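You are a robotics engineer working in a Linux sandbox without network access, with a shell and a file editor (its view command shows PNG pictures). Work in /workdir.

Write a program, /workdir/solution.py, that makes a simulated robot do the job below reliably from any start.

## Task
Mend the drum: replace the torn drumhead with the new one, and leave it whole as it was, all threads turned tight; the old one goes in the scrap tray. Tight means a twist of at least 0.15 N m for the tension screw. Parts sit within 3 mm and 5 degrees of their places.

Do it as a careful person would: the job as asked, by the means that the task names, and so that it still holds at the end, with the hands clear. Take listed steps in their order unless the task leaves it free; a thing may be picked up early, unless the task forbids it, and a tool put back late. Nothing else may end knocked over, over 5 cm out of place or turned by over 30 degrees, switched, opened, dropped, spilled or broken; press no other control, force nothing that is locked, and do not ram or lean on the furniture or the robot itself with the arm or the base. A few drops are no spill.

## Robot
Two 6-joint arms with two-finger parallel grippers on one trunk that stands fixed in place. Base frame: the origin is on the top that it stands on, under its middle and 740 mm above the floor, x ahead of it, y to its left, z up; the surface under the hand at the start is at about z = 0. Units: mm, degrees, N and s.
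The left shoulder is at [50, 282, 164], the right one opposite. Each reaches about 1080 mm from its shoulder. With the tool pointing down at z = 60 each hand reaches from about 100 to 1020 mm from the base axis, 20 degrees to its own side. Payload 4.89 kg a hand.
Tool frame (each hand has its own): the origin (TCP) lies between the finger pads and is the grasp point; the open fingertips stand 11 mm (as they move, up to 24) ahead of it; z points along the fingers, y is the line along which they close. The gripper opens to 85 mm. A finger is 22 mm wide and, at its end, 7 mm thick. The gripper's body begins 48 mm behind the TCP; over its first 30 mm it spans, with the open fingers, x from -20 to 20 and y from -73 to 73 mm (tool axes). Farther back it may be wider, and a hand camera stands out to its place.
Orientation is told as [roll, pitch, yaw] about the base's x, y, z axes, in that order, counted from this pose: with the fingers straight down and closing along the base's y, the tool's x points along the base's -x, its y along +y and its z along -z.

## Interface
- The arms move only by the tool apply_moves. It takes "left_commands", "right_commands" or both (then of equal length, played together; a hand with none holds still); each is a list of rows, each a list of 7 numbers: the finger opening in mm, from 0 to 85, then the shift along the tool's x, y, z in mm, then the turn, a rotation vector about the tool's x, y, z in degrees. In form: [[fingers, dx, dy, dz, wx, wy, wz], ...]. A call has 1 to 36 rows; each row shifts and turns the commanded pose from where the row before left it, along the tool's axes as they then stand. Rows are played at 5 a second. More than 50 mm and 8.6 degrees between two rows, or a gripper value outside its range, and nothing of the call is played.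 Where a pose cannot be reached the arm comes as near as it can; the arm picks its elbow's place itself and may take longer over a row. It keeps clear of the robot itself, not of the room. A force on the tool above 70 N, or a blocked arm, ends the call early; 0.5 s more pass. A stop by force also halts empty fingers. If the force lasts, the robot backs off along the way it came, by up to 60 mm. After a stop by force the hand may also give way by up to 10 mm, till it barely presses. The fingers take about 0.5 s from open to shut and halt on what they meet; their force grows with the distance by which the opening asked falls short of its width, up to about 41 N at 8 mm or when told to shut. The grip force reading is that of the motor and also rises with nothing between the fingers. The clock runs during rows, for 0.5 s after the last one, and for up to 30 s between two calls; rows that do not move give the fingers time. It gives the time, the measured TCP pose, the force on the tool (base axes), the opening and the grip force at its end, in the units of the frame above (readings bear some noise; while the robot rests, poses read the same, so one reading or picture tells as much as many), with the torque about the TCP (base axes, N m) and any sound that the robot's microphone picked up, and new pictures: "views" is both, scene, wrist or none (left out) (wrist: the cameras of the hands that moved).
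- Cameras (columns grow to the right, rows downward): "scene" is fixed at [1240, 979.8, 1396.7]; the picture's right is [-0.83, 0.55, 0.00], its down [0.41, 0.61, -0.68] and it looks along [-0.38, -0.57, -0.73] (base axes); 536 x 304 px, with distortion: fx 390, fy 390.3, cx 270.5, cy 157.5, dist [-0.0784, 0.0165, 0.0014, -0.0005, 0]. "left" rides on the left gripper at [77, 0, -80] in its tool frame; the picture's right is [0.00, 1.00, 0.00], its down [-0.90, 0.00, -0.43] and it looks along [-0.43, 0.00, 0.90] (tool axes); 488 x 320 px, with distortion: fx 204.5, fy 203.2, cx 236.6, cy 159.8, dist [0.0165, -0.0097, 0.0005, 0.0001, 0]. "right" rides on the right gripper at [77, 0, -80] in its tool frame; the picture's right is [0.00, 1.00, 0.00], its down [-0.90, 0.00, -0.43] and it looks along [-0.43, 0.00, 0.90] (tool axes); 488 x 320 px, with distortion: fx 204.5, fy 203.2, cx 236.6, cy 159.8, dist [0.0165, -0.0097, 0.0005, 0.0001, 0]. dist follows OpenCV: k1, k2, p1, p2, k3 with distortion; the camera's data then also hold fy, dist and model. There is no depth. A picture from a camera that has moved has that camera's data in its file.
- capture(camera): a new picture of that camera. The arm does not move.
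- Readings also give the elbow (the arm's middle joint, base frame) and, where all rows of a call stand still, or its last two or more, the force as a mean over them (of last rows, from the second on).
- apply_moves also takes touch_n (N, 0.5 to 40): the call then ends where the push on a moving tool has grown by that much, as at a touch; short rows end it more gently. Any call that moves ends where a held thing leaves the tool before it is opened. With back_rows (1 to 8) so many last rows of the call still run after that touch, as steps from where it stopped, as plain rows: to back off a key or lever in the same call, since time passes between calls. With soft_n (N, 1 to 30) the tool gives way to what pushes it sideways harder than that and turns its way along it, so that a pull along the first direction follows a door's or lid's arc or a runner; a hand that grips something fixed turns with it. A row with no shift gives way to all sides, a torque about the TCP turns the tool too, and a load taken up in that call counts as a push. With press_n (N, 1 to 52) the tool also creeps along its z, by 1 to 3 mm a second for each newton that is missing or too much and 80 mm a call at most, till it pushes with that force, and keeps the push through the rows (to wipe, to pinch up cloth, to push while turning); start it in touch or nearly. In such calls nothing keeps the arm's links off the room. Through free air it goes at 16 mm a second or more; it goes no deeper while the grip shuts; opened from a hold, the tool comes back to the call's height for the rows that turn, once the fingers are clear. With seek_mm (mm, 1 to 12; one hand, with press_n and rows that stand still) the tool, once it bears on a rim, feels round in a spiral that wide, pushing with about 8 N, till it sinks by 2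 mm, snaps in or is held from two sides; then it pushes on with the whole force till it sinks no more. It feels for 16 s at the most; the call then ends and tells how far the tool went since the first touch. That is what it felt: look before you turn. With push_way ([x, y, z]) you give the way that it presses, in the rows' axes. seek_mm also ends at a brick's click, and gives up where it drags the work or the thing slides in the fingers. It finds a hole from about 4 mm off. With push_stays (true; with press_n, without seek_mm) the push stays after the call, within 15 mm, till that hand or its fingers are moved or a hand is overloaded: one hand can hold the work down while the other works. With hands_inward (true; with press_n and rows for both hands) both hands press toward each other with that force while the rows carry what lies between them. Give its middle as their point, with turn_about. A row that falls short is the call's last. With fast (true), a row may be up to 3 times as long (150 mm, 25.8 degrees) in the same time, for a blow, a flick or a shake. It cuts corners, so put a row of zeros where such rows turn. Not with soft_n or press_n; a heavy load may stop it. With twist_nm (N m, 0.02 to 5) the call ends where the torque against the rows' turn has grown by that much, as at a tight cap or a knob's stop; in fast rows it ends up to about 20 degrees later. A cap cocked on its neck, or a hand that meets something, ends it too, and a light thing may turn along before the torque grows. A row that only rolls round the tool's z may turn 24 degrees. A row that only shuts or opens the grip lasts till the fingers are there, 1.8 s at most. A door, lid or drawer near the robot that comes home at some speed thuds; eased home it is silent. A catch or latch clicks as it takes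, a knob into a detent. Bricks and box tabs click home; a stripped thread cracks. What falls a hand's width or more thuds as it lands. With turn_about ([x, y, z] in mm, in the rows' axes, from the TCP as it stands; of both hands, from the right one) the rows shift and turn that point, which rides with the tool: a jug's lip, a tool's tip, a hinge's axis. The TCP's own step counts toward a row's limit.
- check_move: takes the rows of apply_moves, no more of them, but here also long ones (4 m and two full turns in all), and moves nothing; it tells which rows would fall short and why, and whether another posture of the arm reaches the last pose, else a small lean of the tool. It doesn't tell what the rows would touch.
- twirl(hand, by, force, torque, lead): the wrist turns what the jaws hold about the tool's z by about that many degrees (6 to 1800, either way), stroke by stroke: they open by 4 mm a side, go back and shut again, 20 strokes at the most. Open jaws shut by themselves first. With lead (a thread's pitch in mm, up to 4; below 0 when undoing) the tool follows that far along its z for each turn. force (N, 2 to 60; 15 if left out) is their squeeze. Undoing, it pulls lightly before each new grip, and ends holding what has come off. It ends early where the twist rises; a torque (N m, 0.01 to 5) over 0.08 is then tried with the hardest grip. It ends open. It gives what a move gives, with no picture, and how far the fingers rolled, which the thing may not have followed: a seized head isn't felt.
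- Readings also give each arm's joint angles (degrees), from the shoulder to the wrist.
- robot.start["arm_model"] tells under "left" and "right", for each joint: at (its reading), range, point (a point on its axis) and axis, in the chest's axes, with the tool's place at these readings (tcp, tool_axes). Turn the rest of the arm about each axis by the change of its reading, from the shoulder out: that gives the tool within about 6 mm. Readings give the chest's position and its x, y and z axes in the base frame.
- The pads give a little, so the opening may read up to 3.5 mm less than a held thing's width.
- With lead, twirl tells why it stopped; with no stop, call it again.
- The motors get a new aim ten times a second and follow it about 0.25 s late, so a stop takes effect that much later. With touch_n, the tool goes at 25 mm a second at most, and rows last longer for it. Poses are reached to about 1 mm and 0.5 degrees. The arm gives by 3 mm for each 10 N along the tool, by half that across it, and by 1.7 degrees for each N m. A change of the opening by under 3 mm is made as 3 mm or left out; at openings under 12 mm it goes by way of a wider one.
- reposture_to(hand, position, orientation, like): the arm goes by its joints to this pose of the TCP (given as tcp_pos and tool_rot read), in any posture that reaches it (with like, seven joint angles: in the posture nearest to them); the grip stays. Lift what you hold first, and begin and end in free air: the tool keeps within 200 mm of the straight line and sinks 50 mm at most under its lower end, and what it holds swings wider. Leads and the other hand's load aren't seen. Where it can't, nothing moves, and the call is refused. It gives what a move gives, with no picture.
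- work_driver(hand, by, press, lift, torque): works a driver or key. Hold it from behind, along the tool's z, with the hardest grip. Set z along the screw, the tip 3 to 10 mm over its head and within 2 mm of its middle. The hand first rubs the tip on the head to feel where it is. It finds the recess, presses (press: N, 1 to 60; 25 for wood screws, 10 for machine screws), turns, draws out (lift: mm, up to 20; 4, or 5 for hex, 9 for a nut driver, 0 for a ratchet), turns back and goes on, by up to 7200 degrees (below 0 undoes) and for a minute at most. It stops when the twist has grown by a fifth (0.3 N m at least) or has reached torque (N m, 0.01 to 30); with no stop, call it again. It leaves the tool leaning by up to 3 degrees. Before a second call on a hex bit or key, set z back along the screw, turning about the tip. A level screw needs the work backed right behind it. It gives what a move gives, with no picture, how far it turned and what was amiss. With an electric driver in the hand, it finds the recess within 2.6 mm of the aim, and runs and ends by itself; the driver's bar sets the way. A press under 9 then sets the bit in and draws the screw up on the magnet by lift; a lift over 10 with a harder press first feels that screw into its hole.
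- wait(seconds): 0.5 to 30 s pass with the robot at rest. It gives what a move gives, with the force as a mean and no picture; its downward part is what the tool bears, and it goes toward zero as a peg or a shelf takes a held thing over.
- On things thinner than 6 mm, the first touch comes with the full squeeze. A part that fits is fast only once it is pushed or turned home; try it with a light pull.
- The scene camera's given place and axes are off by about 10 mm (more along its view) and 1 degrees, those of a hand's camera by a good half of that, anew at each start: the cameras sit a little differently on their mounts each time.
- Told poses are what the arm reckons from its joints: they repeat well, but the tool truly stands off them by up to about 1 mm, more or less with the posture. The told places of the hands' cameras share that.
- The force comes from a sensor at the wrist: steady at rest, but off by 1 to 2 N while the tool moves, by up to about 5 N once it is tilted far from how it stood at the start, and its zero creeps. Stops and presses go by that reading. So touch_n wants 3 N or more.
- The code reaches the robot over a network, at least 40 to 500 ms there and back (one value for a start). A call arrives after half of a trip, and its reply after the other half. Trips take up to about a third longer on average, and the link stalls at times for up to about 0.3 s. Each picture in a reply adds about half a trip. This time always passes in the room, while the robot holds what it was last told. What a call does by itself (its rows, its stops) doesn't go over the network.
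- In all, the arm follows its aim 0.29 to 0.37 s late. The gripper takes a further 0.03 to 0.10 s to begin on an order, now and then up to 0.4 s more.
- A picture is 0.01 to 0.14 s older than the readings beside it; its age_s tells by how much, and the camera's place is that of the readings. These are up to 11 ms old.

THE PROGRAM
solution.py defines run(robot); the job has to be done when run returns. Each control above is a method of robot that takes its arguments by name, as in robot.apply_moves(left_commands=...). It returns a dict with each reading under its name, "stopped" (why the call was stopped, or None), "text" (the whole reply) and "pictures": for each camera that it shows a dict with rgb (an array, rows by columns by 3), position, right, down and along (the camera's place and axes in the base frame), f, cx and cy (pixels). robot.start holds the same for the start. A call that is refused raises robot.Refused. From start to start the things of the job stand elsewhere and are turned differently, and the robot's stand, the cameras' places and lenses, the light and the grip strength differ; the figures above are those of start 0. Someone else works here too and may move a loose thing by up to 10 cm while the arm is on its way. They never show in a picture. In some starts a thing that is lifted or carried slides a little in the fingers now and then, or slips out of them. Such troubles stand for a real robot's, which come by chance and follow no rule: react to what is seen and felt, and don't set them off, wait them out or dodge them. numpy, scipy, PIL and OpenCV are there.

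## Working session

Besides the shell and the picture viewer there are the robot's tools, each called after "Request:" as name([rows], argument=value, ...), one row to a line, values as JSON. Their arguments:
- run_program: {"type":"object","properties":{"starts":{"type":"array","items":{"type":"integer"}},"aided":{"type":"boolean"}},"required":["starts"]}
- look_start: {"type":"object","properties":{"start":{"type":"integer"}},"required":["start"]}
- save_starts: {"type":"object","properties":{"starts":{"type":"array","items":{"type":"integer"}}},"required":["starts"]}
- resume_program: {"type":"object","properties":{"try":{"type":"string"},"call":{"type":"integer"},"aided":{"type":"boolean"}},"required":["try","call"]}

Start 0 reads:
time_s: 0.0
left_tcp_pos: [548.0, 250.1, 288.3]
left_tool_rot: [0.0, -0.1, -0.1]
left_contact_force: [0.0, 0.0, 0.0]
left_torque: [0.0, 0.0, 0.0]
left_opening: 85.2
left_grasp_force: 0.1
left_joint angles: [4.1, 1.5, 0.0, 97.2, 98.7, 90.0, 4.1]
left_elbow: [71.0, 412.0, 589.0]
right_tcp_pos: [581.1, -290.2, 380.4]
right_tool_rot: [0.0, 0.0, -0.1]
right_contact_force: [0.0, 0.0, 0.0]
right_torque: [0.0, 0.0, 0.0]
right_opening: 85.2
right_grasp_force: 0.2
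right_joint angles: [-0.4, 4.0, 0.0, 81.0, 85.0, 90.0, -0.3]
right_elbow: [89.9, -413.2, 587.8]
chest position: [-0.2, -0.1, 164.1]
chest axes: [[1.0, -0.0004, 0.0], [0.0004, 1.0, 0.0], [0.0, 0.0, 1.0]]
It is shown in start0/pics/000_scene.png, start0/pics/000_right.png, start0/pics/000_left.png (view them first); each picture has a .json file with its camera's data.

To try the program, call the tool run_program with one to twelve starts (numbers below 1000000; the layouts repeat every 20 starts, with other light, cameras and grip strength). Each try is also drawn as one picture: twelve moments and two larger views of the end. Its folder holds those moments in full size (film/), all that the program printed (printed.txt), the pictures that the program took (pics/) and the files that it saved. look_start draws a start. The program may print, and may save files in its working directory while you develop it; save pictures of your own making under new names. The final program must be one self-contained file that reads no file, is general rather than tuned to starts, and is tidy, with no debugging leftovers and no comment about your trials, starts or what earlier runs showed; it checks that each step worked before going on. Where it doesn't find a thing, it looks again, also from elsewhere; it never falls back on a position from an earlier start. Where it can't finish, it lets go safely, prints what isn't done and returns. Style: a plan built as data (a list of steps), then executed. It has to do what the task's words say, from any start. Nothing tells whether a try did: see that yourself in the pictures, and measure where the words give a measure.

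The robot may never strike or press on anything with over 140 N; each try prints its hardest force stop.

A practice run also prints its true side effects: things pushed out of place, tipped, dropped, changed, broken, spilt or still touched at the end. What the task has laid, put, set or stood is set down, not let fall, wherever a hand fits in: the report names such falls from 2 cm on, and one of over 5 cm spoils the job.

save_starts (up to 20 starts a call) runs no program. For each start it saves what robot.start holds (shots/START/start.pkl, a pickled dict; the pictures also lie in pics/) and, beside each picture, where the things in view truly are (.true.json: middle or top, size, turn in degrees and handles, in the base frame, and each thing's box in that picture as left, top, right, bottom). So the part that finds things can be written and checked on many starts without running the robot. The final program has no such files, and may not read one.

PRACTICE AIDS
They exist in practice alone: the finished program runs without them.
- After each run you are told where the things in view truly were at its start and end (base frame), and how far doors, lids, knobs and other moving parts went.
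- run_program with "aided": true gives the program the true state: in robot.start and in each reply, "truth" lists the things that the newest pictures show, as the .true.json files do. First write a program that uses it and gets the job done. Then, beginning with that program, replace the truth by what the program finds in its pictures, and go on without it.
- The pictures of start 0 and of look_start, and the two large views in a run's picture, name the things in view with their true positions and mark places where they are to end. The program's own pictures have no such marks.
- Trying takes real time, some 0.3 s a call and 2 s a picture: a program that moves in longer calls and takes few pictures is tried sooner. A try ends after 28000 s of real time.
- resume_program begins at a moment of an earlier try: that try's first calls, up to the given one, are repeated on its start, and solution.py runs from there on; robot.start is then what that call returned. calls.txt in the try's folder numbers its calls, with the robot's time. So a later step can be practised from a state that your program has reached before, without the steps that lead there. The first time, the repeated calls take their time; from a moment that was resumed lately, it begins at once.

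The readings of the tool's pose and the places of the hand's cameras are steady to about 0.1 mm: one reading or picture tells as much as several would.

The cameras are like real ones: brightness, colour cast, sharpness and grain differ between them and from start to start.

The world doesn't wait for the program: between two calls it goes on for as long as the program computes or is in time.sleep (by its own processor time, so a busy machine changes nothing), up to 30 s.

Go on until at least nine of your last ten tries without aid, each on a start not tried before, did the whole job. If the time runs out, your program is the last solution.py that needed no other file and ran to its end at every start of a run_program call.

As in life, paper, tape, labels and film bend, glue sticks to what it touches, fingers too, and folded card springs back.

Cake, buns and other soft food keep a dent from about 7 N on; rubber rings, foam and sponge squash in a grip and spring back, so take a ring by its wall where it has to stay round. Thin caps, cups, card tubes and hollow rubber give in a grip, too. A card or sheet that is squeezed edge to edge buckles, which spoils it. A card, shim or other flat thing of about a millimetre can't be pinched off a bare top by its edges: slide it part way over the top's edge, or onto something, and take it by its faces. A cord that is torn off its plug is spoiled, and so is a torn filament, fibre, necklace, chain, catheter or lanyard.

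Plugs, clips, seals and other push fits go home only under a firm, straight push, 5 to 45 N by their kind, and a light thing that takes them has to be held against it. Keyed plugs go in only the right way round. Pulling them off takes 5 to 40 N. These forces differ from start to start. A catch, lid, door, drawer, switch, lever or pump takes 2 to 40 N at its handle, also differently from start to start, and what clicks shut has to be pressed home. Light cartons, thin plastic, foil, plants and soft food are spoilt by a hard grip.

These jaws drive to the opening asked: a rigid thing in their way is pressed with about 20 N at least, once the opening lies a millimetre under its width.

```bash
cd /workdir; ls -laR . | head -50; cat start0/pics/*.json
```

```text
.:
total 16
drwxr-xr-x  4 agent agent 4096 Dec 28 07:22 .
drwxr-xr-x 22 root  root  4096 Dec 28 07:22 ..
drwxr-xr-x  2 agent agent 4096 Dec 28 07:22 pics
drwxr-xr-x  3 agent agent 4096 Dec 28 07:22 start0

./pics:
total 8
drwxr-xr-x 2 agent agent 4096 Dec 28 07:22 .
drwxr-xr-x 4 agent agent 4096 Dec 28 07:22 ..

./start0:
total 12
drwxr-xr-x 3 agent agent 4096 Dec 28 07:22 .
drwxr-xr-x 4 agent agent 4096 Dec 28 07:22 ..
drwxr-xr-x 2 agent agent 4096 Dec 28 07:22 pics

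./start0/pics:
total 712
drwxr-xr-x 2 agent agent   4096 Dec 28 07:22 .
drwxr-xr-x 3 agent agent   4096 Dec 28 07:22 ..
-rw-r--r-- 1 agent agent    266 Jan  1  1970 000_left.json
-rw-r--r-- 1 agent agent 182457 Jan  1  1970 000_left.png
-rw-r--r-- 1 agent agent    272 Jan  1  1970 000_right.json
-rw-r--r-- 1 agent agent 249311 Jan  1  1970 000_right.png
-rw-r--r-- 1 agent agent    275 Jan  1  1970 000_scene.json
-rw-r--r-- 1 agent agent 272421 Jan  1  1970 000_scene.png
{"position": [470.6, 251.1, 368.6], "right": [0.0006, 1.0, -0.001], "down": [0.9019, 0.0, 0.4318], "along": [0.4318, -0.0011, -0.9019], "f": 204.5, "cx": 236.6, "cy": 159.8, "fy": 203.2, "dist": [0.0165, -0.0097, 0.0005, 0.0001, 0], "model": "radial", "age_s": 0.02}{"position": [505.4, -290.0, 459.7], "right": [0.0012, 1.0, -0.001], "down": [0.9025, -0.0006, 0.4308], "along": [0.4308, -0.0014, -0.9025], "f": 204.5, "cx": 236.6, "cy": 159.8, "fy": 203.2, "dist": [0.0165, -0.0097, 0.0005, 0.0001, 0], "model": "radial", "age_s": 0.035}{"position": [1240.0, 979.8, 1396.7], "right": [-0.8325, 0.5541, 0.0], "down": [0.4052, 0.6087, -0.6821], "along": [-0.378, -0.5678, -0.7312], "f": 390.0, "cx": 270.5, "cy": 157.5, "fy": 390.3, "dist": [-0.0784, 0.0165, 0.0014, -0.0005, 0], "model": "radial", "age_s": 0.042}
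```

View /workdir/start0/pics/000_scene.png

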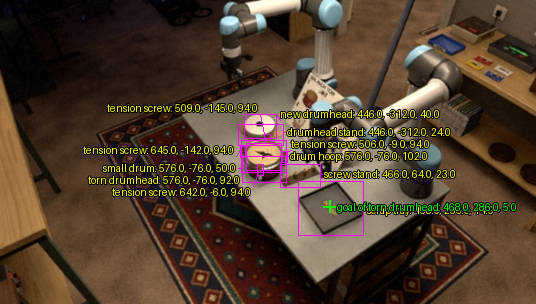

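View /workdir/start0/pics/000_right.png

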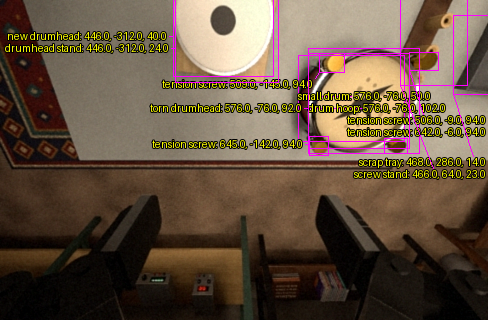

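View /workdir/start0/pics/000_left.png

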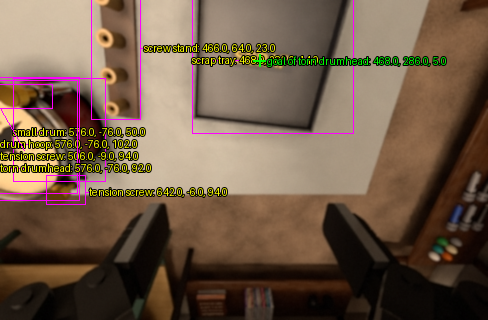

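Request:
save_starts(starts=[0,1,2,3,4,5,6,7,8,9,10,11,12,13,14,15,16,17,18,19])

```text
shots/0: start.pkl, pics/000_scene.true.json, pics/000_right.true.json, pics/000_left.true.json
shots/1: start.pkl, pics/000_scene.true.json, pics/000_right.true.json, pics/000_left.true.json
shots/2: start.pkl, pics/000_scene.true.json, pics/000_right.true.json, pics/000_left.true.json
shots/3: start.pkl, pics/000_scene.true.json, pics/000_right.true.json, pics/000_left.true.json
shots/4: start.pkl, pics/000_scene.true.json, pics/000_right.true.json, pics/000_left.true.json
shots/5: start.pkl, pics/000_scene.true.json, pics/000_right.true.json, pics/000_left.true.json
shots/6: start.pkl, pics/000_scene.true.json, pics/000_right.true.json, pics/000_left.true.json
shots/7: start.pkl, pics/000_scene.true.json, pics/000_right.true.json, pics/000_left.true.json
shots/8: start.pkl, pics/000_scene.true.json, pics/000_right.true.json, pics/000_left.true.json
shots/9: start.pkl, pics/000_scene.true.json, pics/000_right.true.json, pics/000_left.true.json
shots/10: start.pkl, pics/000_scene.true.json, pics/000_right.true.json, pics/000_left.true.json
shots/11: start.pkl, pics/000_scene.true.json, pics/000_right.true.json, pics/000_left.true.json
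shots/12: start.pkl, pics/000_scene.true.json, pics/000_right.true.json, pics/000_left.true.json
shots/13: start.pkl, pics/000_scene.true.json, pics/000_right.true.json, pics/000_left.true.json
shots/14: start.pkl, pics/000_scene.true.json, pics/000_right.true.json, pics/000_left.true.json
shots/15: start.pkl, pics/000_scene.true.json, pics/000_right.true.json, pics/000_left.true.json
shots/16: start.pkl, pics/000_scene.true.json, pics/000_right.true.json, pics/000_left.true.json
shots/17: start.pkl, pics/000_scene.true.json, pics/000_right.true.json, pics/000_left.true.json
shots/18: start.pkl, pics/000_scene.true.json, pics/000_right.true.json, pics/000_left.true.json
shots/19: start.pkl, pics/000_scene.true.json, pics/000_right.true.json, pics/000_left.true.json
```

```bash
cd /workdir; nproc; free -g; python3 -c "import cv2, numpy, scipy, PIL; print(cv2.__version__, numpy.__version__, scipy.__version__, PIL.__version__)"; python3 --version; pip list 2>/dev/null
```

```text
2
               total        used        free      shared  buff/cache   available
Mem:               3           0           3           0           0           3
Swap:              0           0           0
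4.12.0 2.3.5 1.16.1 12.3.0
Python 3.13.15
```

```bash
cd /workdir; ls -la shots/0 shots/0/pics; cat shots/0/pics/000_scene.true.json; echo; python3 -c "
import pickle
d=pickle.load(open('shots/0/start.pkl','rb'))
for k,v in d.items():
    if k=='pictures':
        for c,p in v.items(): print(c,{a:(b if a!='rgb' else b.shape) for a,b in p.items()})
    else: print(k,repr(v))
"
```

```text
shots/0:
total 1412
drwxr-xr-x  3 agent agent    4096 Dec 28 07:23 .
drwxr-xr-x 22 agent agent    4096 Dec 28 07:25 ..
drwxr-xr-x  2 agent agent    4096 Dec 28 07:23 pics
-rw-r--r--  1 agent agent 1430722 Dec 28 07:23 start.pkl

shots/0/pics:
total 720
drwxr-xr-x 2 agent agent   4096 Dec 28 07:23 .
drwxr-xr-x 3 agent agent   4096 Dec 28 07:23 ..
-rw-r--r-- 1 agent agent    266 Jan  1  1970 000_left.json
-rw-r--r-- 1 agent agent 178295 Jan  1  1970 000_left.png
-rw-r--r-- 1 agent agent   1841 Jan  1  1970 000_left.true.json
-rw-r--r-- 1 agent agent    272 Jan  1  1970 000_right.json
-rw-r--r-- 1 agent agent 249412 Jan  1  1970 000_right.png
-rw-r--r-- 1 agent agent   1956 Jan  1  1970 000_right.true.json
-rw-r--r-- 1 agent agent    275 Jan  1  1970 000_scene.json
-rw-r--r-- 1 agent agent 270898 Jan  1  1970 000_scene.png
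-rw-r--r-- 1 agent agent   1971 Jan  1  1970 000_scene.true.json
{"time_s": 0.0, "things": [{"name": "small drum", "centre": [576.0, -76.0, 50.0], "size": [160.0, 160.0, 100.0], "yaw": 91.0, "tilt": 0, "foot_top_z": [0.0, 100.0], "box": [242, 156, 286, 182]}, {"name": "new drumhead", "centre": [446.0, -312.0, 40.0], "size": [170.0, 170.0, 19.0], "yaw": 84.0, "tilt": 0, "foot_top_z": [31.0, 50.0], "box": [244, 114, 276, 138]}, {"name": "drum hoop", "centre": [576.0, -76.0, 102.0], "size": [168.0, 168.0, 20.0], "yaw": 91.0, "tilt": 0, "foot_top_z": [92.0, 113.0], "box": [241, 140, 286, 172]}, {"name": "tension screw", "centre": [506.0, -9.0, 94.0], "size": [25.0, 25.0, 67.0], "yaw": 91.0, "tilt": 0, "foot_top_z": [60.0, 127.0], "box": [282, 151, 287, 162]}, {"name": "tension screw", "centre": [509.0, -145.0, 94.0], "size": [25.0, 25.0, 67.0], "yaw": 91.0, "tilt": 0, "foot_top_z": [60.0, 127.0], "box": [264, 134, 270, 140]}, {"name": "tension screw", "centre": [645.0, -142.0, 94.0], "size": [25.0, 25.0, 67.0], "yaw": 91.0, "tilt": 0, "foot_top_z": [60.0, 127.0], "box": [240, 146, 245, 157]}, {"name": "tension screw", "centre": [642.0, -6.0, 94.0], "size": [25.0, 25.0, 67.0], "yaw": 91.0, "tilt": 0, "foot_top_z": [60.0, 127.0], "box": [257, 164, 263, 175]}, {"name": "torn drumhead", "centre": [576.0, -76.0, 92.0], "size": [170.0, 170.0, 19.0], "yaw": 91.0, "tilt": 0, "foot_top_z": [83.0, 102.0], "box": [246, 143, 281, 170]}, {"name": "scrap tray", "top": [468.0, 286.0, 5.0], "size": [196.0, 196.0], "yaw": 83.0}, {"name": "scrap tray", "centre": [468.0, 286.0, 14.0], "size": [205.0, 205.0, 28.0], "yaw": 83.0, "tilt": 0, "foot_top_z": [0.0, 28.0], "box": [298, 181, 363, 235]}, {"name": "screw stand", "centre": [466.0, 64.0, 23.0], "size": [50.0, 190.0, 45.0], "yaw": 81.0, "tilt":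 0, "foot_top_z": [0.0, 45.0], "box": [280, 164, 320, 187]}, {"name": "drumhead stand", "centre": [446.0, -312.0, 24.0], "size": [180.0, 180.0, 48.0], "yaw": 84.0, "tilt": 0, "foot_top_z": [0.0, 48.0], "box": [238, 124, 283, 145]}]}
stopped None
text 'time_s: 0.0\nleft_tcp_pos: [548.0, 250.1, 288.3]\nleft_tool_rot: [0.0, -0.1, -0.1]\nleft_contact_force: [0.0, 0.0, 0.0]\nleft_torque: [0.0, 0.0, 0.0]\nleft_opening: 85.2\nleft_grasp_force: 0.1\nleft_joint angles: [4.1, 1.5, 0.0, 97.2, 98.7, 90.0, 4.1]\nleft_elbow: [71.0, 412.0, 589.0]\nright_tcp_pos: [581.1, -290.2, 380.4]\nright_tool_rot: [0.0, 0.0, -0.1]\nright_contact_force: [0.0, 0.0, 0.0]\nright_torque: [0.0, 0.0, 0.0]\nright_opening: 85.2\nright_grasp_force: 0.2\nright_joint angles: [-0.4, 4.0, 0.0, 81.0, 85.0, 90.0, -0.3]\nright_elbow: [89.9, -413.2, 587.8]\nchest position: [-0.2, -0.1, 164.1]\nchest axes: [[1.0, -0.0004, 0.0], [0.0004, 1.0, 0.0], [0.0, 0.0, 1.0]]'
time_s 0.0
left_tcp_pos [548.0, 250.1, 288.3]
left_tool_rot [0.0, -0.1, -0.1]
left_contact_force [0.0, 0.0, 0.0]
left_torque [0.0, 0.0, 0.0]
left_opening 85.2
left_grasp_force 0.1
left_joint angles [4.1, 1.5, 0.0, 97.2, 98.7, 90.0, 4.1]
left_elbow [71.0, 412.0, 589.0]
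right_tcp_pos [581.1, -290.2, 380.4]
right_tool_rot [0.0, 0.0, -0.1]
right_contact_force [0.0, 0.0, 0.0]
right_torque [0.0, 0.0, 0.0]
right_opening 85.2
right_grasp_force 0.2
right_joint angles [-0.4, 4.0, 0.0, 81.0, 85.0, 90.0, -0.3]
right_elbow [89.9, -413.2, 587.8]
chest position [-0.2, -0.1, 164.1]
chest axes [[1.0, -0.0004, 0.0], [0.0004, 1.0, 0.0], [0.0, 0.0, 1.0]]
scene {'position': array([1240. ,  979.8, 1396.7]), 'right': array([-0.8325,  0.5541,  0.    ]), 'down': array([ 0.4052,  0.6087, -0.6821]), 'along': array([-0.378 , -0.5678, -0.7312]), 'f': 390.0, 'cx': 270.5, 'cy': 157.5, 'fy': 390.3, 'dist': array([-0.0784,  0.0165,  0.0014, -0.0005,  0.    ]), 'model': 'radial', 'age_s': 0.042, 'rgb': (304, 536, 3)}
right {'position': array([ 505.4, -290. ,  459.7]), 'right': array([ 0.0012,  1.    , -0.001 ]), 'down': array([ 9.025e-01, -6.000e-04,  4.308e-01]), 'along': array([ 0.4308, -0.0014, -0.9025]), 'f': 204.5, 'cx': 236.6, 'cy': 159.8, 'fy': 203.2, 'dist': array([ 0.0165, -0.0097,  0.0005,  0.0001,  0.    ]), 'model': 'radial', 'age_s': 0.035, 'rgb': (320, 488, 3)}
left {'position': array([470.6, 251.1, 368.6]), 'right': array([ 6.e-04,  1.e+00, -1.e-03]), 'down': array([0.9019, 0.    , 0.4318]), 'along': array([ 0.4318, -0.0011, -0.9019]), 'f': 204.5, 'cx': 236.6, 'cy': 159.8, 'fy': 203.2, 'dist': array([ 0.0165, -0.0097,  0.0005,  0.0001,  0.    ]), 'model': 'radial', 'age_s': 0.02, 'rgb': (320, 488, 3)}
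arm_model {'left': {'at': [4.13, 1.48, 0.0, 97.15, 98.72, 89.98, 4.07], 'range': [[-170.0, 170.0], [-95.0, 112.0], [0.0, 0.0], [2.0, 164.0], [-66.0, 273.0], [-170.0, 170.0], [-175.0, 175.0]], 'point': [[60.0, 420.0, 0.0], [50.1, 282.4, 0.0], [50.1, 282.4, 0.0], [70.4, 412.2, 424.9], [457.0, 384.3, 366.1], [447.8, 257.6, 366.1], [547.7, 250.4, 266.2]], 'axis': [[0.0, 0.0, -1.0], [0.072, 0.9974, 0.0], [0.0, 0.0, 0.0], [0.072, 0.9974, 0.0], [-0.072, -0.9974, 0.0], [0.9974, -0.072, 0.0015], [-0.0015, 0.0005, 1.0]], 'slides': [False, False, False, False, False, False, False], 'tcp': [547.9, 250.3, 124.2], 'tool_axes': [[-1.0, 0.001, -0.0015], [0.001, 1.0, -0.0005], [0.0015, -0.0005, -1.0]]}, 'right': {'at': [-0.42, 4.0, 0.0, 80.95, 84.96, 90.03, -0.34], 'range': [[-170.0, 170.0], [-95.0, 112.0], [0.0, 0.0], [2.0, 164.0], [-66.0, 273.0], [-170.0, 170.0], [-175.0, 175.0]], 'point': [[60.0, -420.0, 0.0], [61.0, -282.0, 0.0], [61.0, -282.0, 0.0], [89.7, -413.2, 424.0], [480.2, -416.1, 458.5], [481.1, -289.1, 458.5], [581.1, -289.9, 358.5]], 'axis': [[0.0, 0.0, 1.0], [0.0074, 1.0, 0.0], [0.0, 0.0, 0.0], [0.0074, 1.0, 0.0], [-0.0074, -1.0, 0.0], [-1.0, 0.0074, -0.0002], [0.0002, -0.0006, -1.0]], 'slides': [False, False, False, False, False, False, False], 'tcp': [581.2, -290.0, 216.5], 'tool_axes': [[-1.0, 0.0013, -0.0002], [0.0013, 1.0, -0.0006], [0.0002, -0.0006, -1.0]]}}
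```

```bash
cd /workdir; mkdir -p v; cat > tools_view.py <<'EOF'
import sys, json, pickle, numpy as np, cv2
def up(path, out, s=3, crop=None):
    im=cv2.imread(path)
    if crop: im=im[crop[1]:crop[3],crop[0]:crop[2]]
    cv2.imwrite(out, cv2.resize(im,None,fx=s,fy=s,interpolation=cv2.INTER_CUBIC))
def mont(paths,out,cols=2,s=1,crop=None,labels=None):
    ims=[]
    for i,p in enumerate(paths):
        im=cv2.imread(p) if isinstance(p,str) else p
        if crop: im=im[crop[1]:crop[3],crop[0]:crop[2]]
        im=cv2.resize(im,None,fx=s,fy=s,interpolation=cv2.INTER_CUBIC)
        lab = labels[i] if labels else (p[-30:] if isinstance(p,str) else str(i))
        cv2.putText(im,lab,(3,12),cv2.FONT_HERSHEY_SIMPLEX,0.4,(0,255,0),1)
        ims.append(im)
    h=max(i.shape[0] for i in ims); w=max(i.shape[1] for i in ims)
    rows=(len(ims)+cols-1)//cols
    M=np.zeros((rows*h,cols*w,3),np.uint8)
    for k,im in enumerate(ims):
        M[k//cols*h:k//cols*h+im.shape[0],k%cols*w:k%cols*w+im.shape[1]]=im
    cv2.imwrite(out,M)
EOF
python3 -c "
from tools_view import *
up('shots/0/pics/000_scene.png','v/a.png',6,(190,50,400,250))
up('shots/0/pics/000_right.png','v/b.png',4,(160,0,488,200))
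mont([f'shots/{i}/pics/000_scene.png' for i in range(20)],'v/c.png',4,1.5,(130,30,420,260))
for i in range(20):
    d=json.load(open(f'shots/{i}/pics/000_scene.true.json'))
    s=pickle.load(open(f'shots/{i}/start.pkl','rb'))
    print(i,s['left_tcp_pos'],s['right_tcp_pos'],s['pictures']['scene']['position'], s['chest position'])
    print('    ','; '.join(f\"{t['name']} {t['centre']} {t['size']} {t['yaw']}\" for t in d['things'] if 'centre' in t and t['name'] not in ('torn drumhead','drum hoop','drumhead stand','tension screw')).replace('.0',''), sum(t['name']=='tension screw' for t in d['things']))
"
```

```text
0 [548.0, 250.1, 288.3] [581.1, -290.2, 380.4] [1240.   979.8 1396.7] [-0.2, -0.1, 164.1]
     small drum [576, -76, 50] [160, 160, 100] 91; new drumhead [446, -312, 40] [170, 170, 19] 84; scrap tray [468, 286, 14] [205, 205, 28] 83; screw stand [466, 64, 23] [50, 190, 45] 81 4
1 [594.0, 147.3, 322.1] [471.6, -305.0, 381.0] [1035.7  490.9  889.5] [-0.1, 0.0, 164.2]
     small drum [614, -225, 50] [160, 160, 100] 99; new drumhead [410, -320, 40] [170, 170, 19] 90; screw stand [548, 63, 23] [50, 190, 45] 112; scrap tray [464, 273, 14] [205, 205, 28] 107 4
2 [457.5, 125.3, 384.9] [473.5, -301.2, 336.4] [1148.3 -824.2 1042.9] [-0.0, -0.1, 164.1]
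     small drum [589, -124, 50] [160, 160, 100] 89; new drumhead [412, -318, 40] [170, 170, 19] 88; screw stand [466, 78, 23] [50, 190, 45] 114; scrap tray [475, 269, 14] [205, 205, 28] 90; drum leaflet [200, -75, 133] [420, 193, 265] 90 4
3 [512.4, 229.2, 364.3] [537.8, -159.8, 359.4] [ 816.5 -774.3  694.6] [0.1, 0.0, 164.0]
     small drum [468, -37, 50] [160, 160, 100] 86; new drumhead [429, -341, 40] [170, 170, 19] 72; scrap tray [448, 269, 14] [205, 205, 28] 87; screw stand [532, 112, 23] [50, 190, 45] 86; drum leaflet [203, -60, 133] [420, 193, 265] 90 4
4 [530.6, 182.5, 380.3] [495.7, -261.6, 279.4] [1307.8  884.6  856.5] [0.1, 0.1, 164.1]
     small drum [604, -97, 50] [160, 160, 100] 76; new drumhead [428, -323, 40] [170, 170, 19] 100; screw stand [611, 101, 23] [50, 190, 45] 79; drum leaflet [198, -86, 133] [420, 193, 265] 92; scrap tray [450, 292, 14] [205, 205, 28] 96 4
5 [500.8, 253.7, 373.2] [541.1, -148.2, 331.2] [1145.3  632.3  653.3] [-0.2, -0.0, 163.9]
     small drum [557, -11, 50] [160, 160, 100] 89; new drumhead [444, -227, 40] [170, 170, 19] 96; screw stand [514, 155, 23] [50, 190, 45] 88; scrap tray [467, 350, 14] [205, 205, 28] 85; drum leaflet [199, 8, 133] [420, 193, 265] 91 4
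6 [538.1, 158.2, 372.8] [470.6, -305.2, 359.6] [ 904.9 -517.1  920.7] [-0.2, -0.1, 163.9]
     small drum [504, -89, 50] [160, 160, 100] 58; new drumhead [433, -343, 40] [170, 170, 19] 79; screw stand [507, 86, 23] [50, 190, 45] 102; scrap tray [470, 249, 14] [205, 205, 28] 90 4
7 [637.6, 209.8, 282.2] [382.3, -282.2, 286.9] [ 948.5 -747.3  783.2] [-0.1, -0.0, 164.0]
     small drum [619, -139, 50] [160, 160, 100] 86; new drumhead [427, -371, 40] [170, 170, 19] 100; drum leaflet [198, -111, 133] [420, 193, 265] 89; scrap tray [457, 230, 14] [205, 205, 28] 96; screw stand [465, 14, 23] [50, 190, 45] 107 4
8 [468.7, 80.8, 379.6] [484.7, -282.0, 310.5] [994.  366.3 913.4] [0.1, 0.1, 163.9]
     small drum [585, -147, 50] [160, 160, 100] 133; new drumhead [409, -390, 40] [170, 170, 19] 88; drum leaflet [205, -152, 133] [420, 193, 265] 90; screw stand [560, 13, 23] [50, 190, 45] 91; scrap tray [457, 214, 14] [205, 205, 28] 107 4
9 [487.9, 276.8, 356.8] [541.6, -145.6, 292.8] [1047.8  504.5  922.3] [-0.0, -0.2, 164.0]
     small drum [574, 29, 50] [160, 160, 100] 76; new drumhead [445, -214, 40] [170, 170, 19] 68; screw stand [476, 188, 23] [50, 190, 45] 92; scrap tray [450, 371, 14] [205, 205, 28] 107; drum leaflet [197, -29, 133] [420, 193, 265] 89 4
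10 [642.8, 291.0, 313.6] [536.3, -165.0, 351.6] [ 1078.  -1127.1  1340.8] [-0.2, -0.1, 164.1]
     small drum [581, -44, 50] [160, 160, 100] 101; new drumhead [403, -285, 40] [170, 170, 19] 90; screw stand [570, 166, 23] [50, 190, 45] 85; scrap tray [463, 348, 14] [205, 205, 28] 99; drum leaflet [200, -25, 133] [420, 193, 265] 90 4
11 [591.7, 278.1, 374.6] [650.7, -273.4, 298.0] [830.8 540.9 893.8] [0.0, -0.0, 164.2]
     small drum [540, -55, 50] [160, 160, 100] 109; new drumhead [433, -312, 40] [170, 170, 19] 79; scrap tray [451, 276, 14] [205, 205, 28] 103; screw stand [488, 107, 23] [50, 190, 45] 93 4
12 [544.0, 137.9, 300.5] [504.9, -244.4, 282.1] [1214.9  723.7 1006.9] [-0.0, 0.1, 163.9]
     small drum [470, -98, 50] [160, 160, 100] 98; new drumhead [445, -325, 40] [170, 170, 19] 100; screw stand [454, 93, 23] [50, 190, 45] 92; scrap tray [451, 300, 14] [205, 205, 28] 115; drum leaflet [197, -98, 133] [420, 193, 265] 89 4
13 [568.3, 216.8, 303.2] [594.0, -313.1, 282.9] [1301.2  694.9 1049.8] [-0.0, -0.0, 164.1]
     small drum [592, -119, 50] [160, 160, 100] 97; new drumhead [416, -329, 40] [170, 170, 19] 94; screw stand [524, 74, 23] [50, 190, 45] 101; scrap tray [454, 298, 14] [205, 205, 28] 97 4
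14 [512.2, 228.0, 361.2] [511.4, -230.5, 366.2] [1032.4  694.6 1166.4] [0.0, 0.1, 164.0]
     small drum [537, -86, 50] [160, 160, 100] 54; new drumhead [410, -338, 40] [170, 170, 19] 88; scrap tray [461, 266, 14] [205, 205, 28] 92; screw stand [453, 98, 23] [50, 190, 45] 101; drum leaflet [197, -88, 133] [420, 193, 265] 92 4
15 [465.5, 91.9, 378.5] [528.6, -332.3, 350.1] [805.6 726.6 699.7] [0.1, -0.2, 163.9]
     small drum [498, -110, 50] [160, 160, 100] 81; new drumhead [442, -311, 40] [170, 170, 19] 92; screw stand [518, 62, 23] [50, 190, 45] 90; scrap tray [457, 295, 14] [205, 205, 28] 84; drum leaflet [200, -75, 133] [420, 193, 265] 90 4
16 [526.6, 192.0, 309.3] [487.7, -278.0, 290.9] [ 880.  -592.3  876.9] [-0.1, -0.1, 164.0]
     small drum [514, -63, 50] [160, 160, 100] 99; new drumhead [446, -343, 40] [170, 170, 19] 113; screw stand [513, 89, 23] [50, 190, 45] 89; scrap tray [458, 254, 14] [205, 205, 28] 100; drum leaflet [199, -82, 133] [420, 193, 265] 90 4
17 [538.4, 158.6, 306.3] [550.1, -250.4, 365.6] [1275.8  661.3 1065.8] [-0.1, 0.2, 164.1]
     small drum [506, -72, 50] [160, 160, 100] 70; new drumhead [435, -340, 40] [170, 170, 19] 104; screw stand [505, 123, 23] [50, 190, 45] 77; scrap tray [459, 305, 14] [205, 205, 28] 98 4
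18 [557.9, 58.4, 341.2] [351.2, -319.2, 325.9] [808.1 594.1 867.4] [0.1, 0.0, 164.1]
     small drum [619, -222, 50] [160, 160, 100] 114; new drumhead [407, -337, 40] [170, 170, 19] 88; screw stand [513, 57, 23] [50, 190, 45] 109; drum leaflet [197, -43, 133] [420, 193, 265] 89; scrap tray [474, 257, 14] [205, 205, 28] 89 4
19 [519.7, 211.1, 368.8] [570.8, -280.0, 311.9] [1262.9  804.5  943.4] [-0.0, -0.1, 163.8]
     small drum [608, -102, 50] [160, 160, 100] 99; new drumhead [422, -317, 40] [170, 170, 19] 77; scrap tray [454, 258, 14] [205, 205, 28] 95; screw stand [528, 69, 23] [50, 190, 45] 89 4
```

View /workdir/v/a.png

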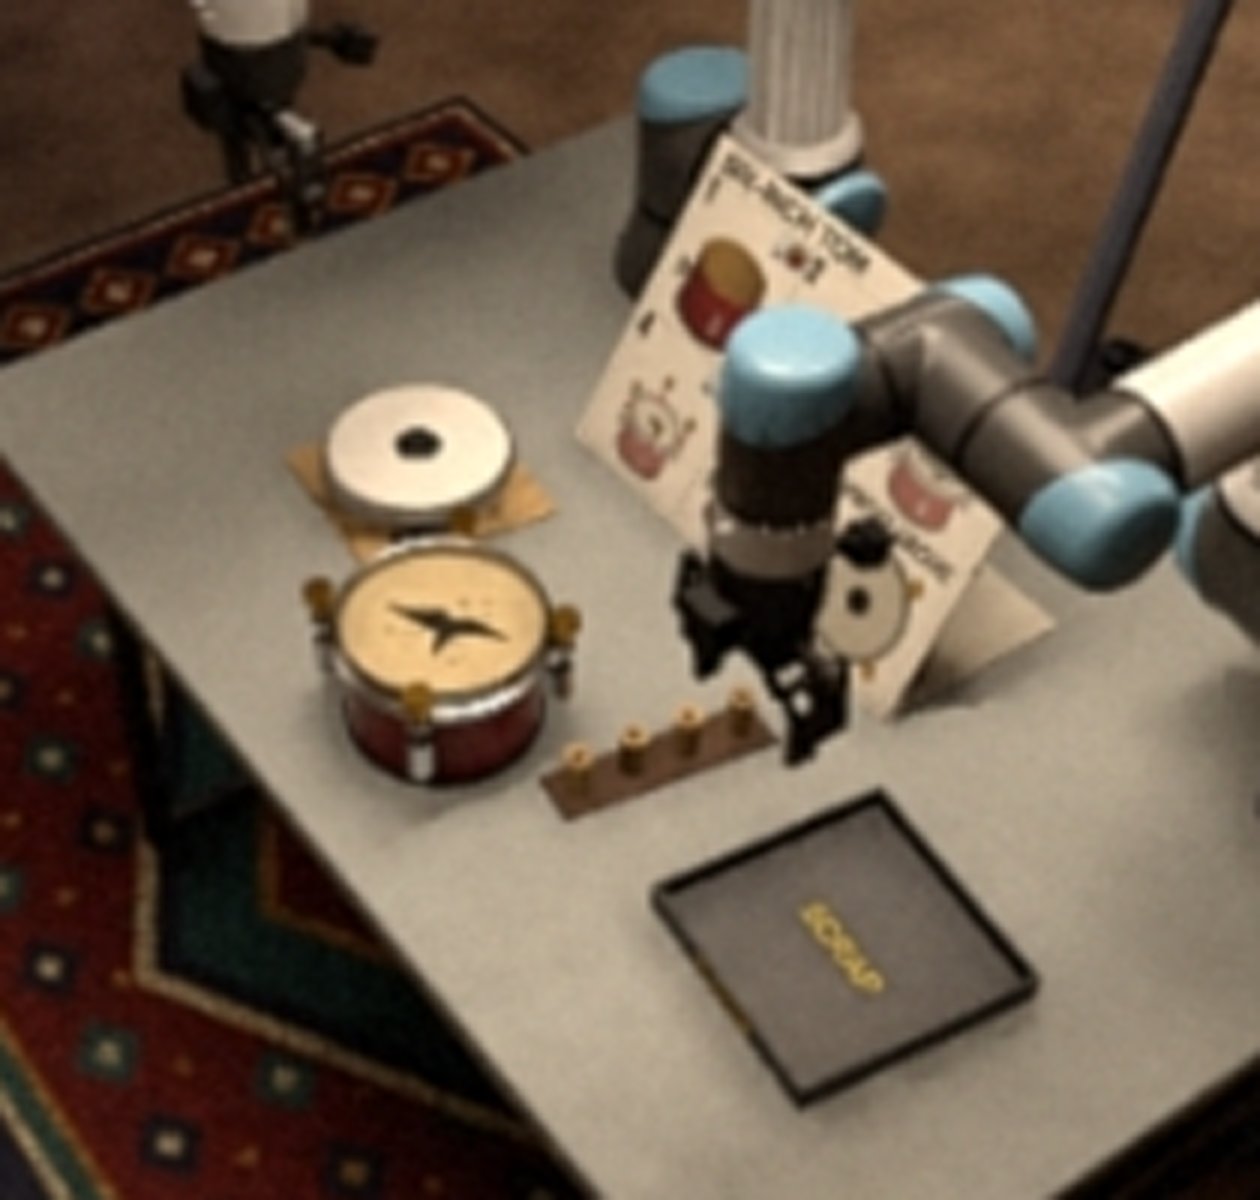

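View /workdir/v/b.png

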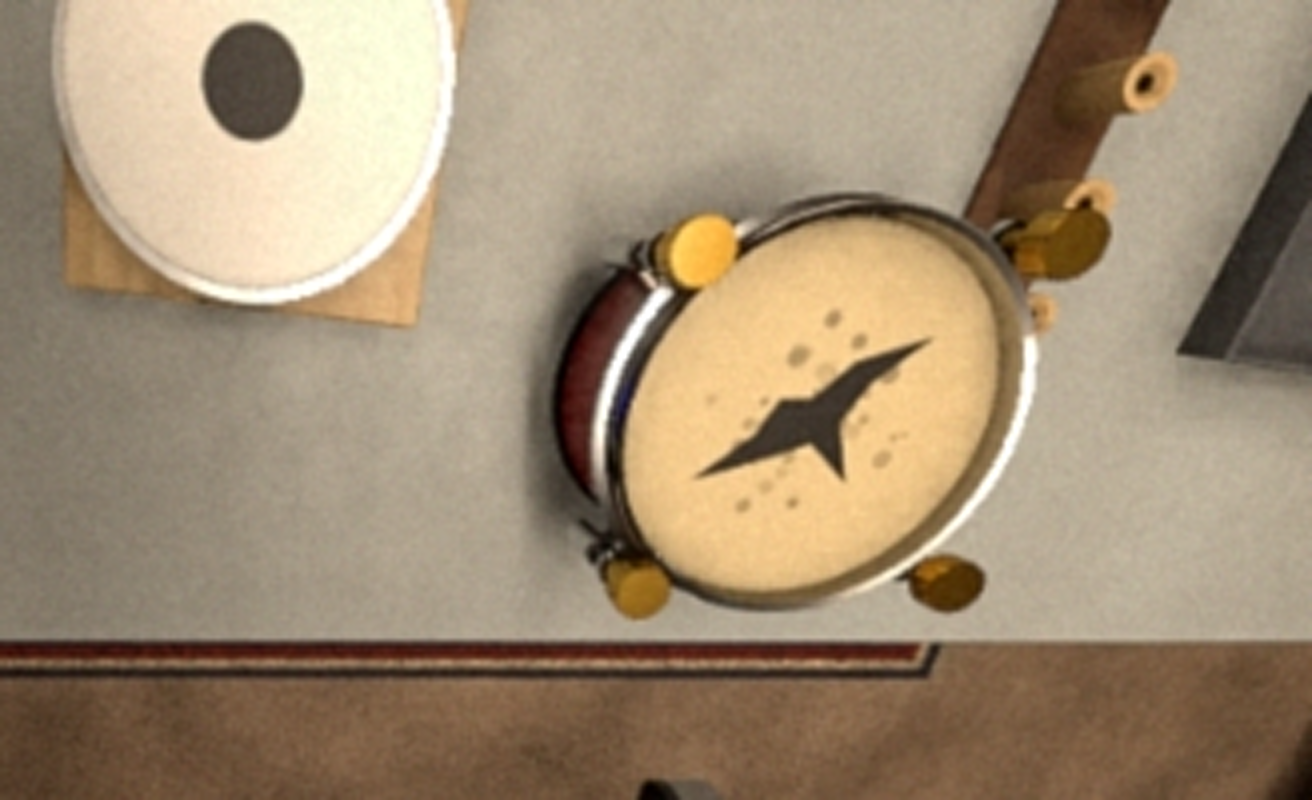

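View /workdir/v/c.png

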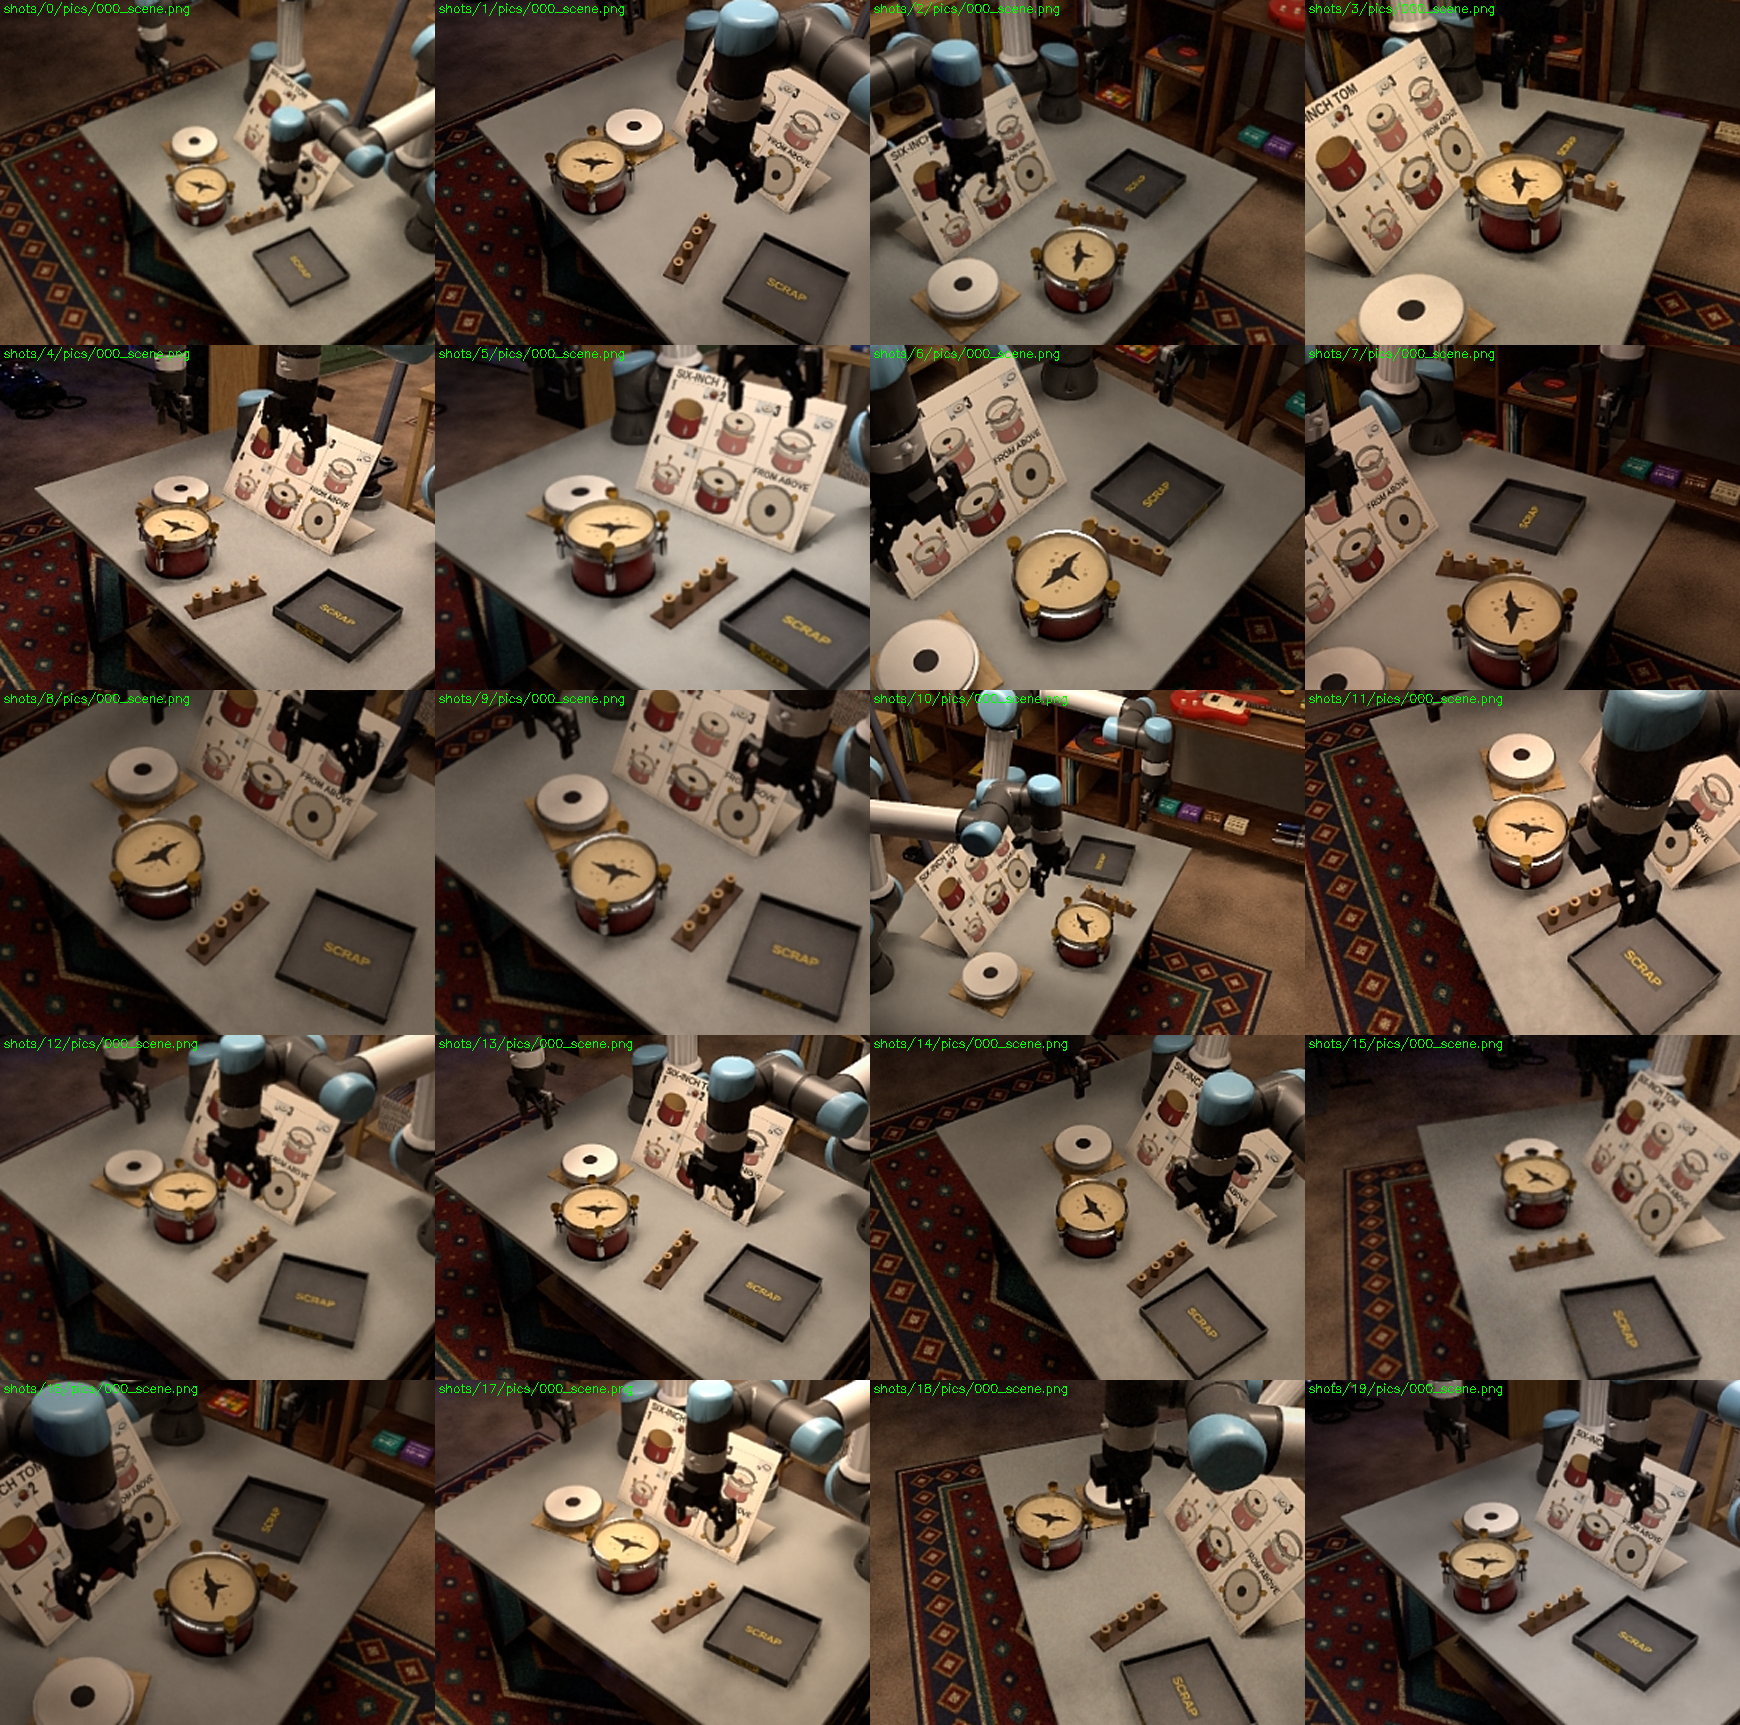

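```bash
cd /workdir; mkdir -p dev; cat > dev/lib0.py <<'EOF'
import numpy as np, cv2, pickle, time
from scipy.spatial.transform import Rotation as Rot
R0=np.diag([-1.,1.,-1.])
def rpy(r=0,p=0,y=0): return Rot.from_euler('xyz',[r,p,y],degrees=True).as_matrix()@R0
def Rz(a): return Rot.from_euler('z',a,degrees=True).as_matrix()
class Rig:
    def __init__(s,robot):
        s.r=robot; s.last=robot.start; s.grip={h:min(85,robot.start[h+'_opening']) for h in('left','right')}; s.n=0
    def pose(s,h): return np.array(s.last[h+'_tcp_pos'],float), rpy(*s.last[h+'_tool_rot'])
    def rows(s,h,p,R=None,grip=None,step=45,astep=8,frm=None):
        p0,Ra=frm if frm is not None else s.pose(h)
        if R is None: R=Ra
        if grip is None: grip=s.grip[h]
        p=np.array(p,float)
        rv=Rot.from_matrix(Ra.T@R).as_rotvec()
        n=int(max(1,np.ceil(np.linalg.norm(p-p0)/step),np.ceil(np.degrees(np.linalg.norm(rv))/astep)))
        out=[];Rc=Ra
        for i in range(n):
            out.append([grip,*(Rc.T@(p-p0)/n),*np.degrees(rv/n)])
            Rc=Rc@Rot.from_rotvec(rv/n).as_matrix()
        return [[float(x) for x in r] for r in out]
    def play(s,h,rows,**k):
        for i in range(0,len(rows),36):
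            s.last=s.r.apply_moves(**{h+'_commands':rows[i:i+36]},**k)
            s.grip[h]=rows[i:i+36][-1][0]
            if s.last['stopped']: break
        s.show(h)
        return s.last
    def show(s,h,tag=''):
        L=s.last
        print(tag,f"t={L['time_s']}",h,L[h+'_tcp_pos'],L[h+'_tool_rot'],'F',L[h+'_contact_force'],'T',L[h+'_torque'],'o',L[h+'_opening'],L[h+'_grasp_force'],'stop',L['stopped'])
    def go(s,h,p,R=None,grip=None,step=45,astep=8,**k):
        return s.play(h,s.rows(h,p,R,grip,step,astep),**k)
    def fingers(s,h,g,n=1): return s.play(h,[[g,0,0,0,0,0,0]]*n)
    def snap(s,cam,name):
        r=s.r.capture(camera=cam)
        pic=r['pictures'][cam]
        pickle.dump(dict(pic=pic,truth=r.get('truth'),read={k:v for k,v in s.last.items() if k not in('pictures',)}),open(name+'.pkl','wb'))
        cv2.imwrite(name+'.png',pic['rgb'][...,::-1])
        return r
def things(r,name): return [t for t in r['truth'] if t['name']==name and 'centre' in t] if isinstance(r['truth'],list) else [t for t in r['truth']['things'] if t['name']==name and 'centre' in t]
CAMP=np.array([77.,0,-80]); CAMD=np.array([-0.431,0,0.902])
def look_pose(target,dist,yaw,tilt):
    # tilt: angle of the camera's view from straight down
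    R=rpy(0,-(tilt-25.5),yaw)
    return np.array(target)-dist*(R@CAMD)-R@CAMP,R
EOF
cat > dev/e1.py <<'EOF'
def run(robot):
    g=Rig(robot)
    print(robot.start.get('truth'))
    h='left'
    g.go('right',[450,-450,350])
    p,R=look_pose([210,-30,140],260,170,56); print(p)
    g.go(h,[500,100,350],rpy(0,0,85)); g.go(h,[500,0,350],rpy(0,0,165))
    g.go(h,p,R); print(g.last['text']); g.snap(h,'leaf1')
    p,R=look_pose([210,-150,140],260,170,56); g.go(h,p,R); g.snap(h,'leaf2')
    g.go(h,[500,0,350],rpy(0,0,165)); g.go(h,[500,100,350],rpy(0,0,85)); g.go(h,[500,100,300],rpy(0,0,0))
    c=np.array([614,-225,100.])
    g.go(h,[500,200,300])
    h='right'
    g.go(h,[614,-225,260],rpy(0,0,0)); g.snap(h,'d1')
    g.go(h,[614,-225,170],rpy(0,0,0)); g.snap(h,'d2')
    for i,(yaw,tilt,dist,z) in enumerate([(0,0,200,100),(-36,60,270,90),(-81,70,270,80),(-126,80,260,80)]):
        p,R=look_pose([614,-225,z],dist,yaw,tilt); print(p)
        g.go(h,[p[0],p[1],280],R); g.go(h,p,R); g.snap(h,f'd3_{i}'); g.go(h,[p[0],p[1],280],R)
EOF
cat dev/lib0.py dev/e1.py > solution.py
```

```text
(no output)
```

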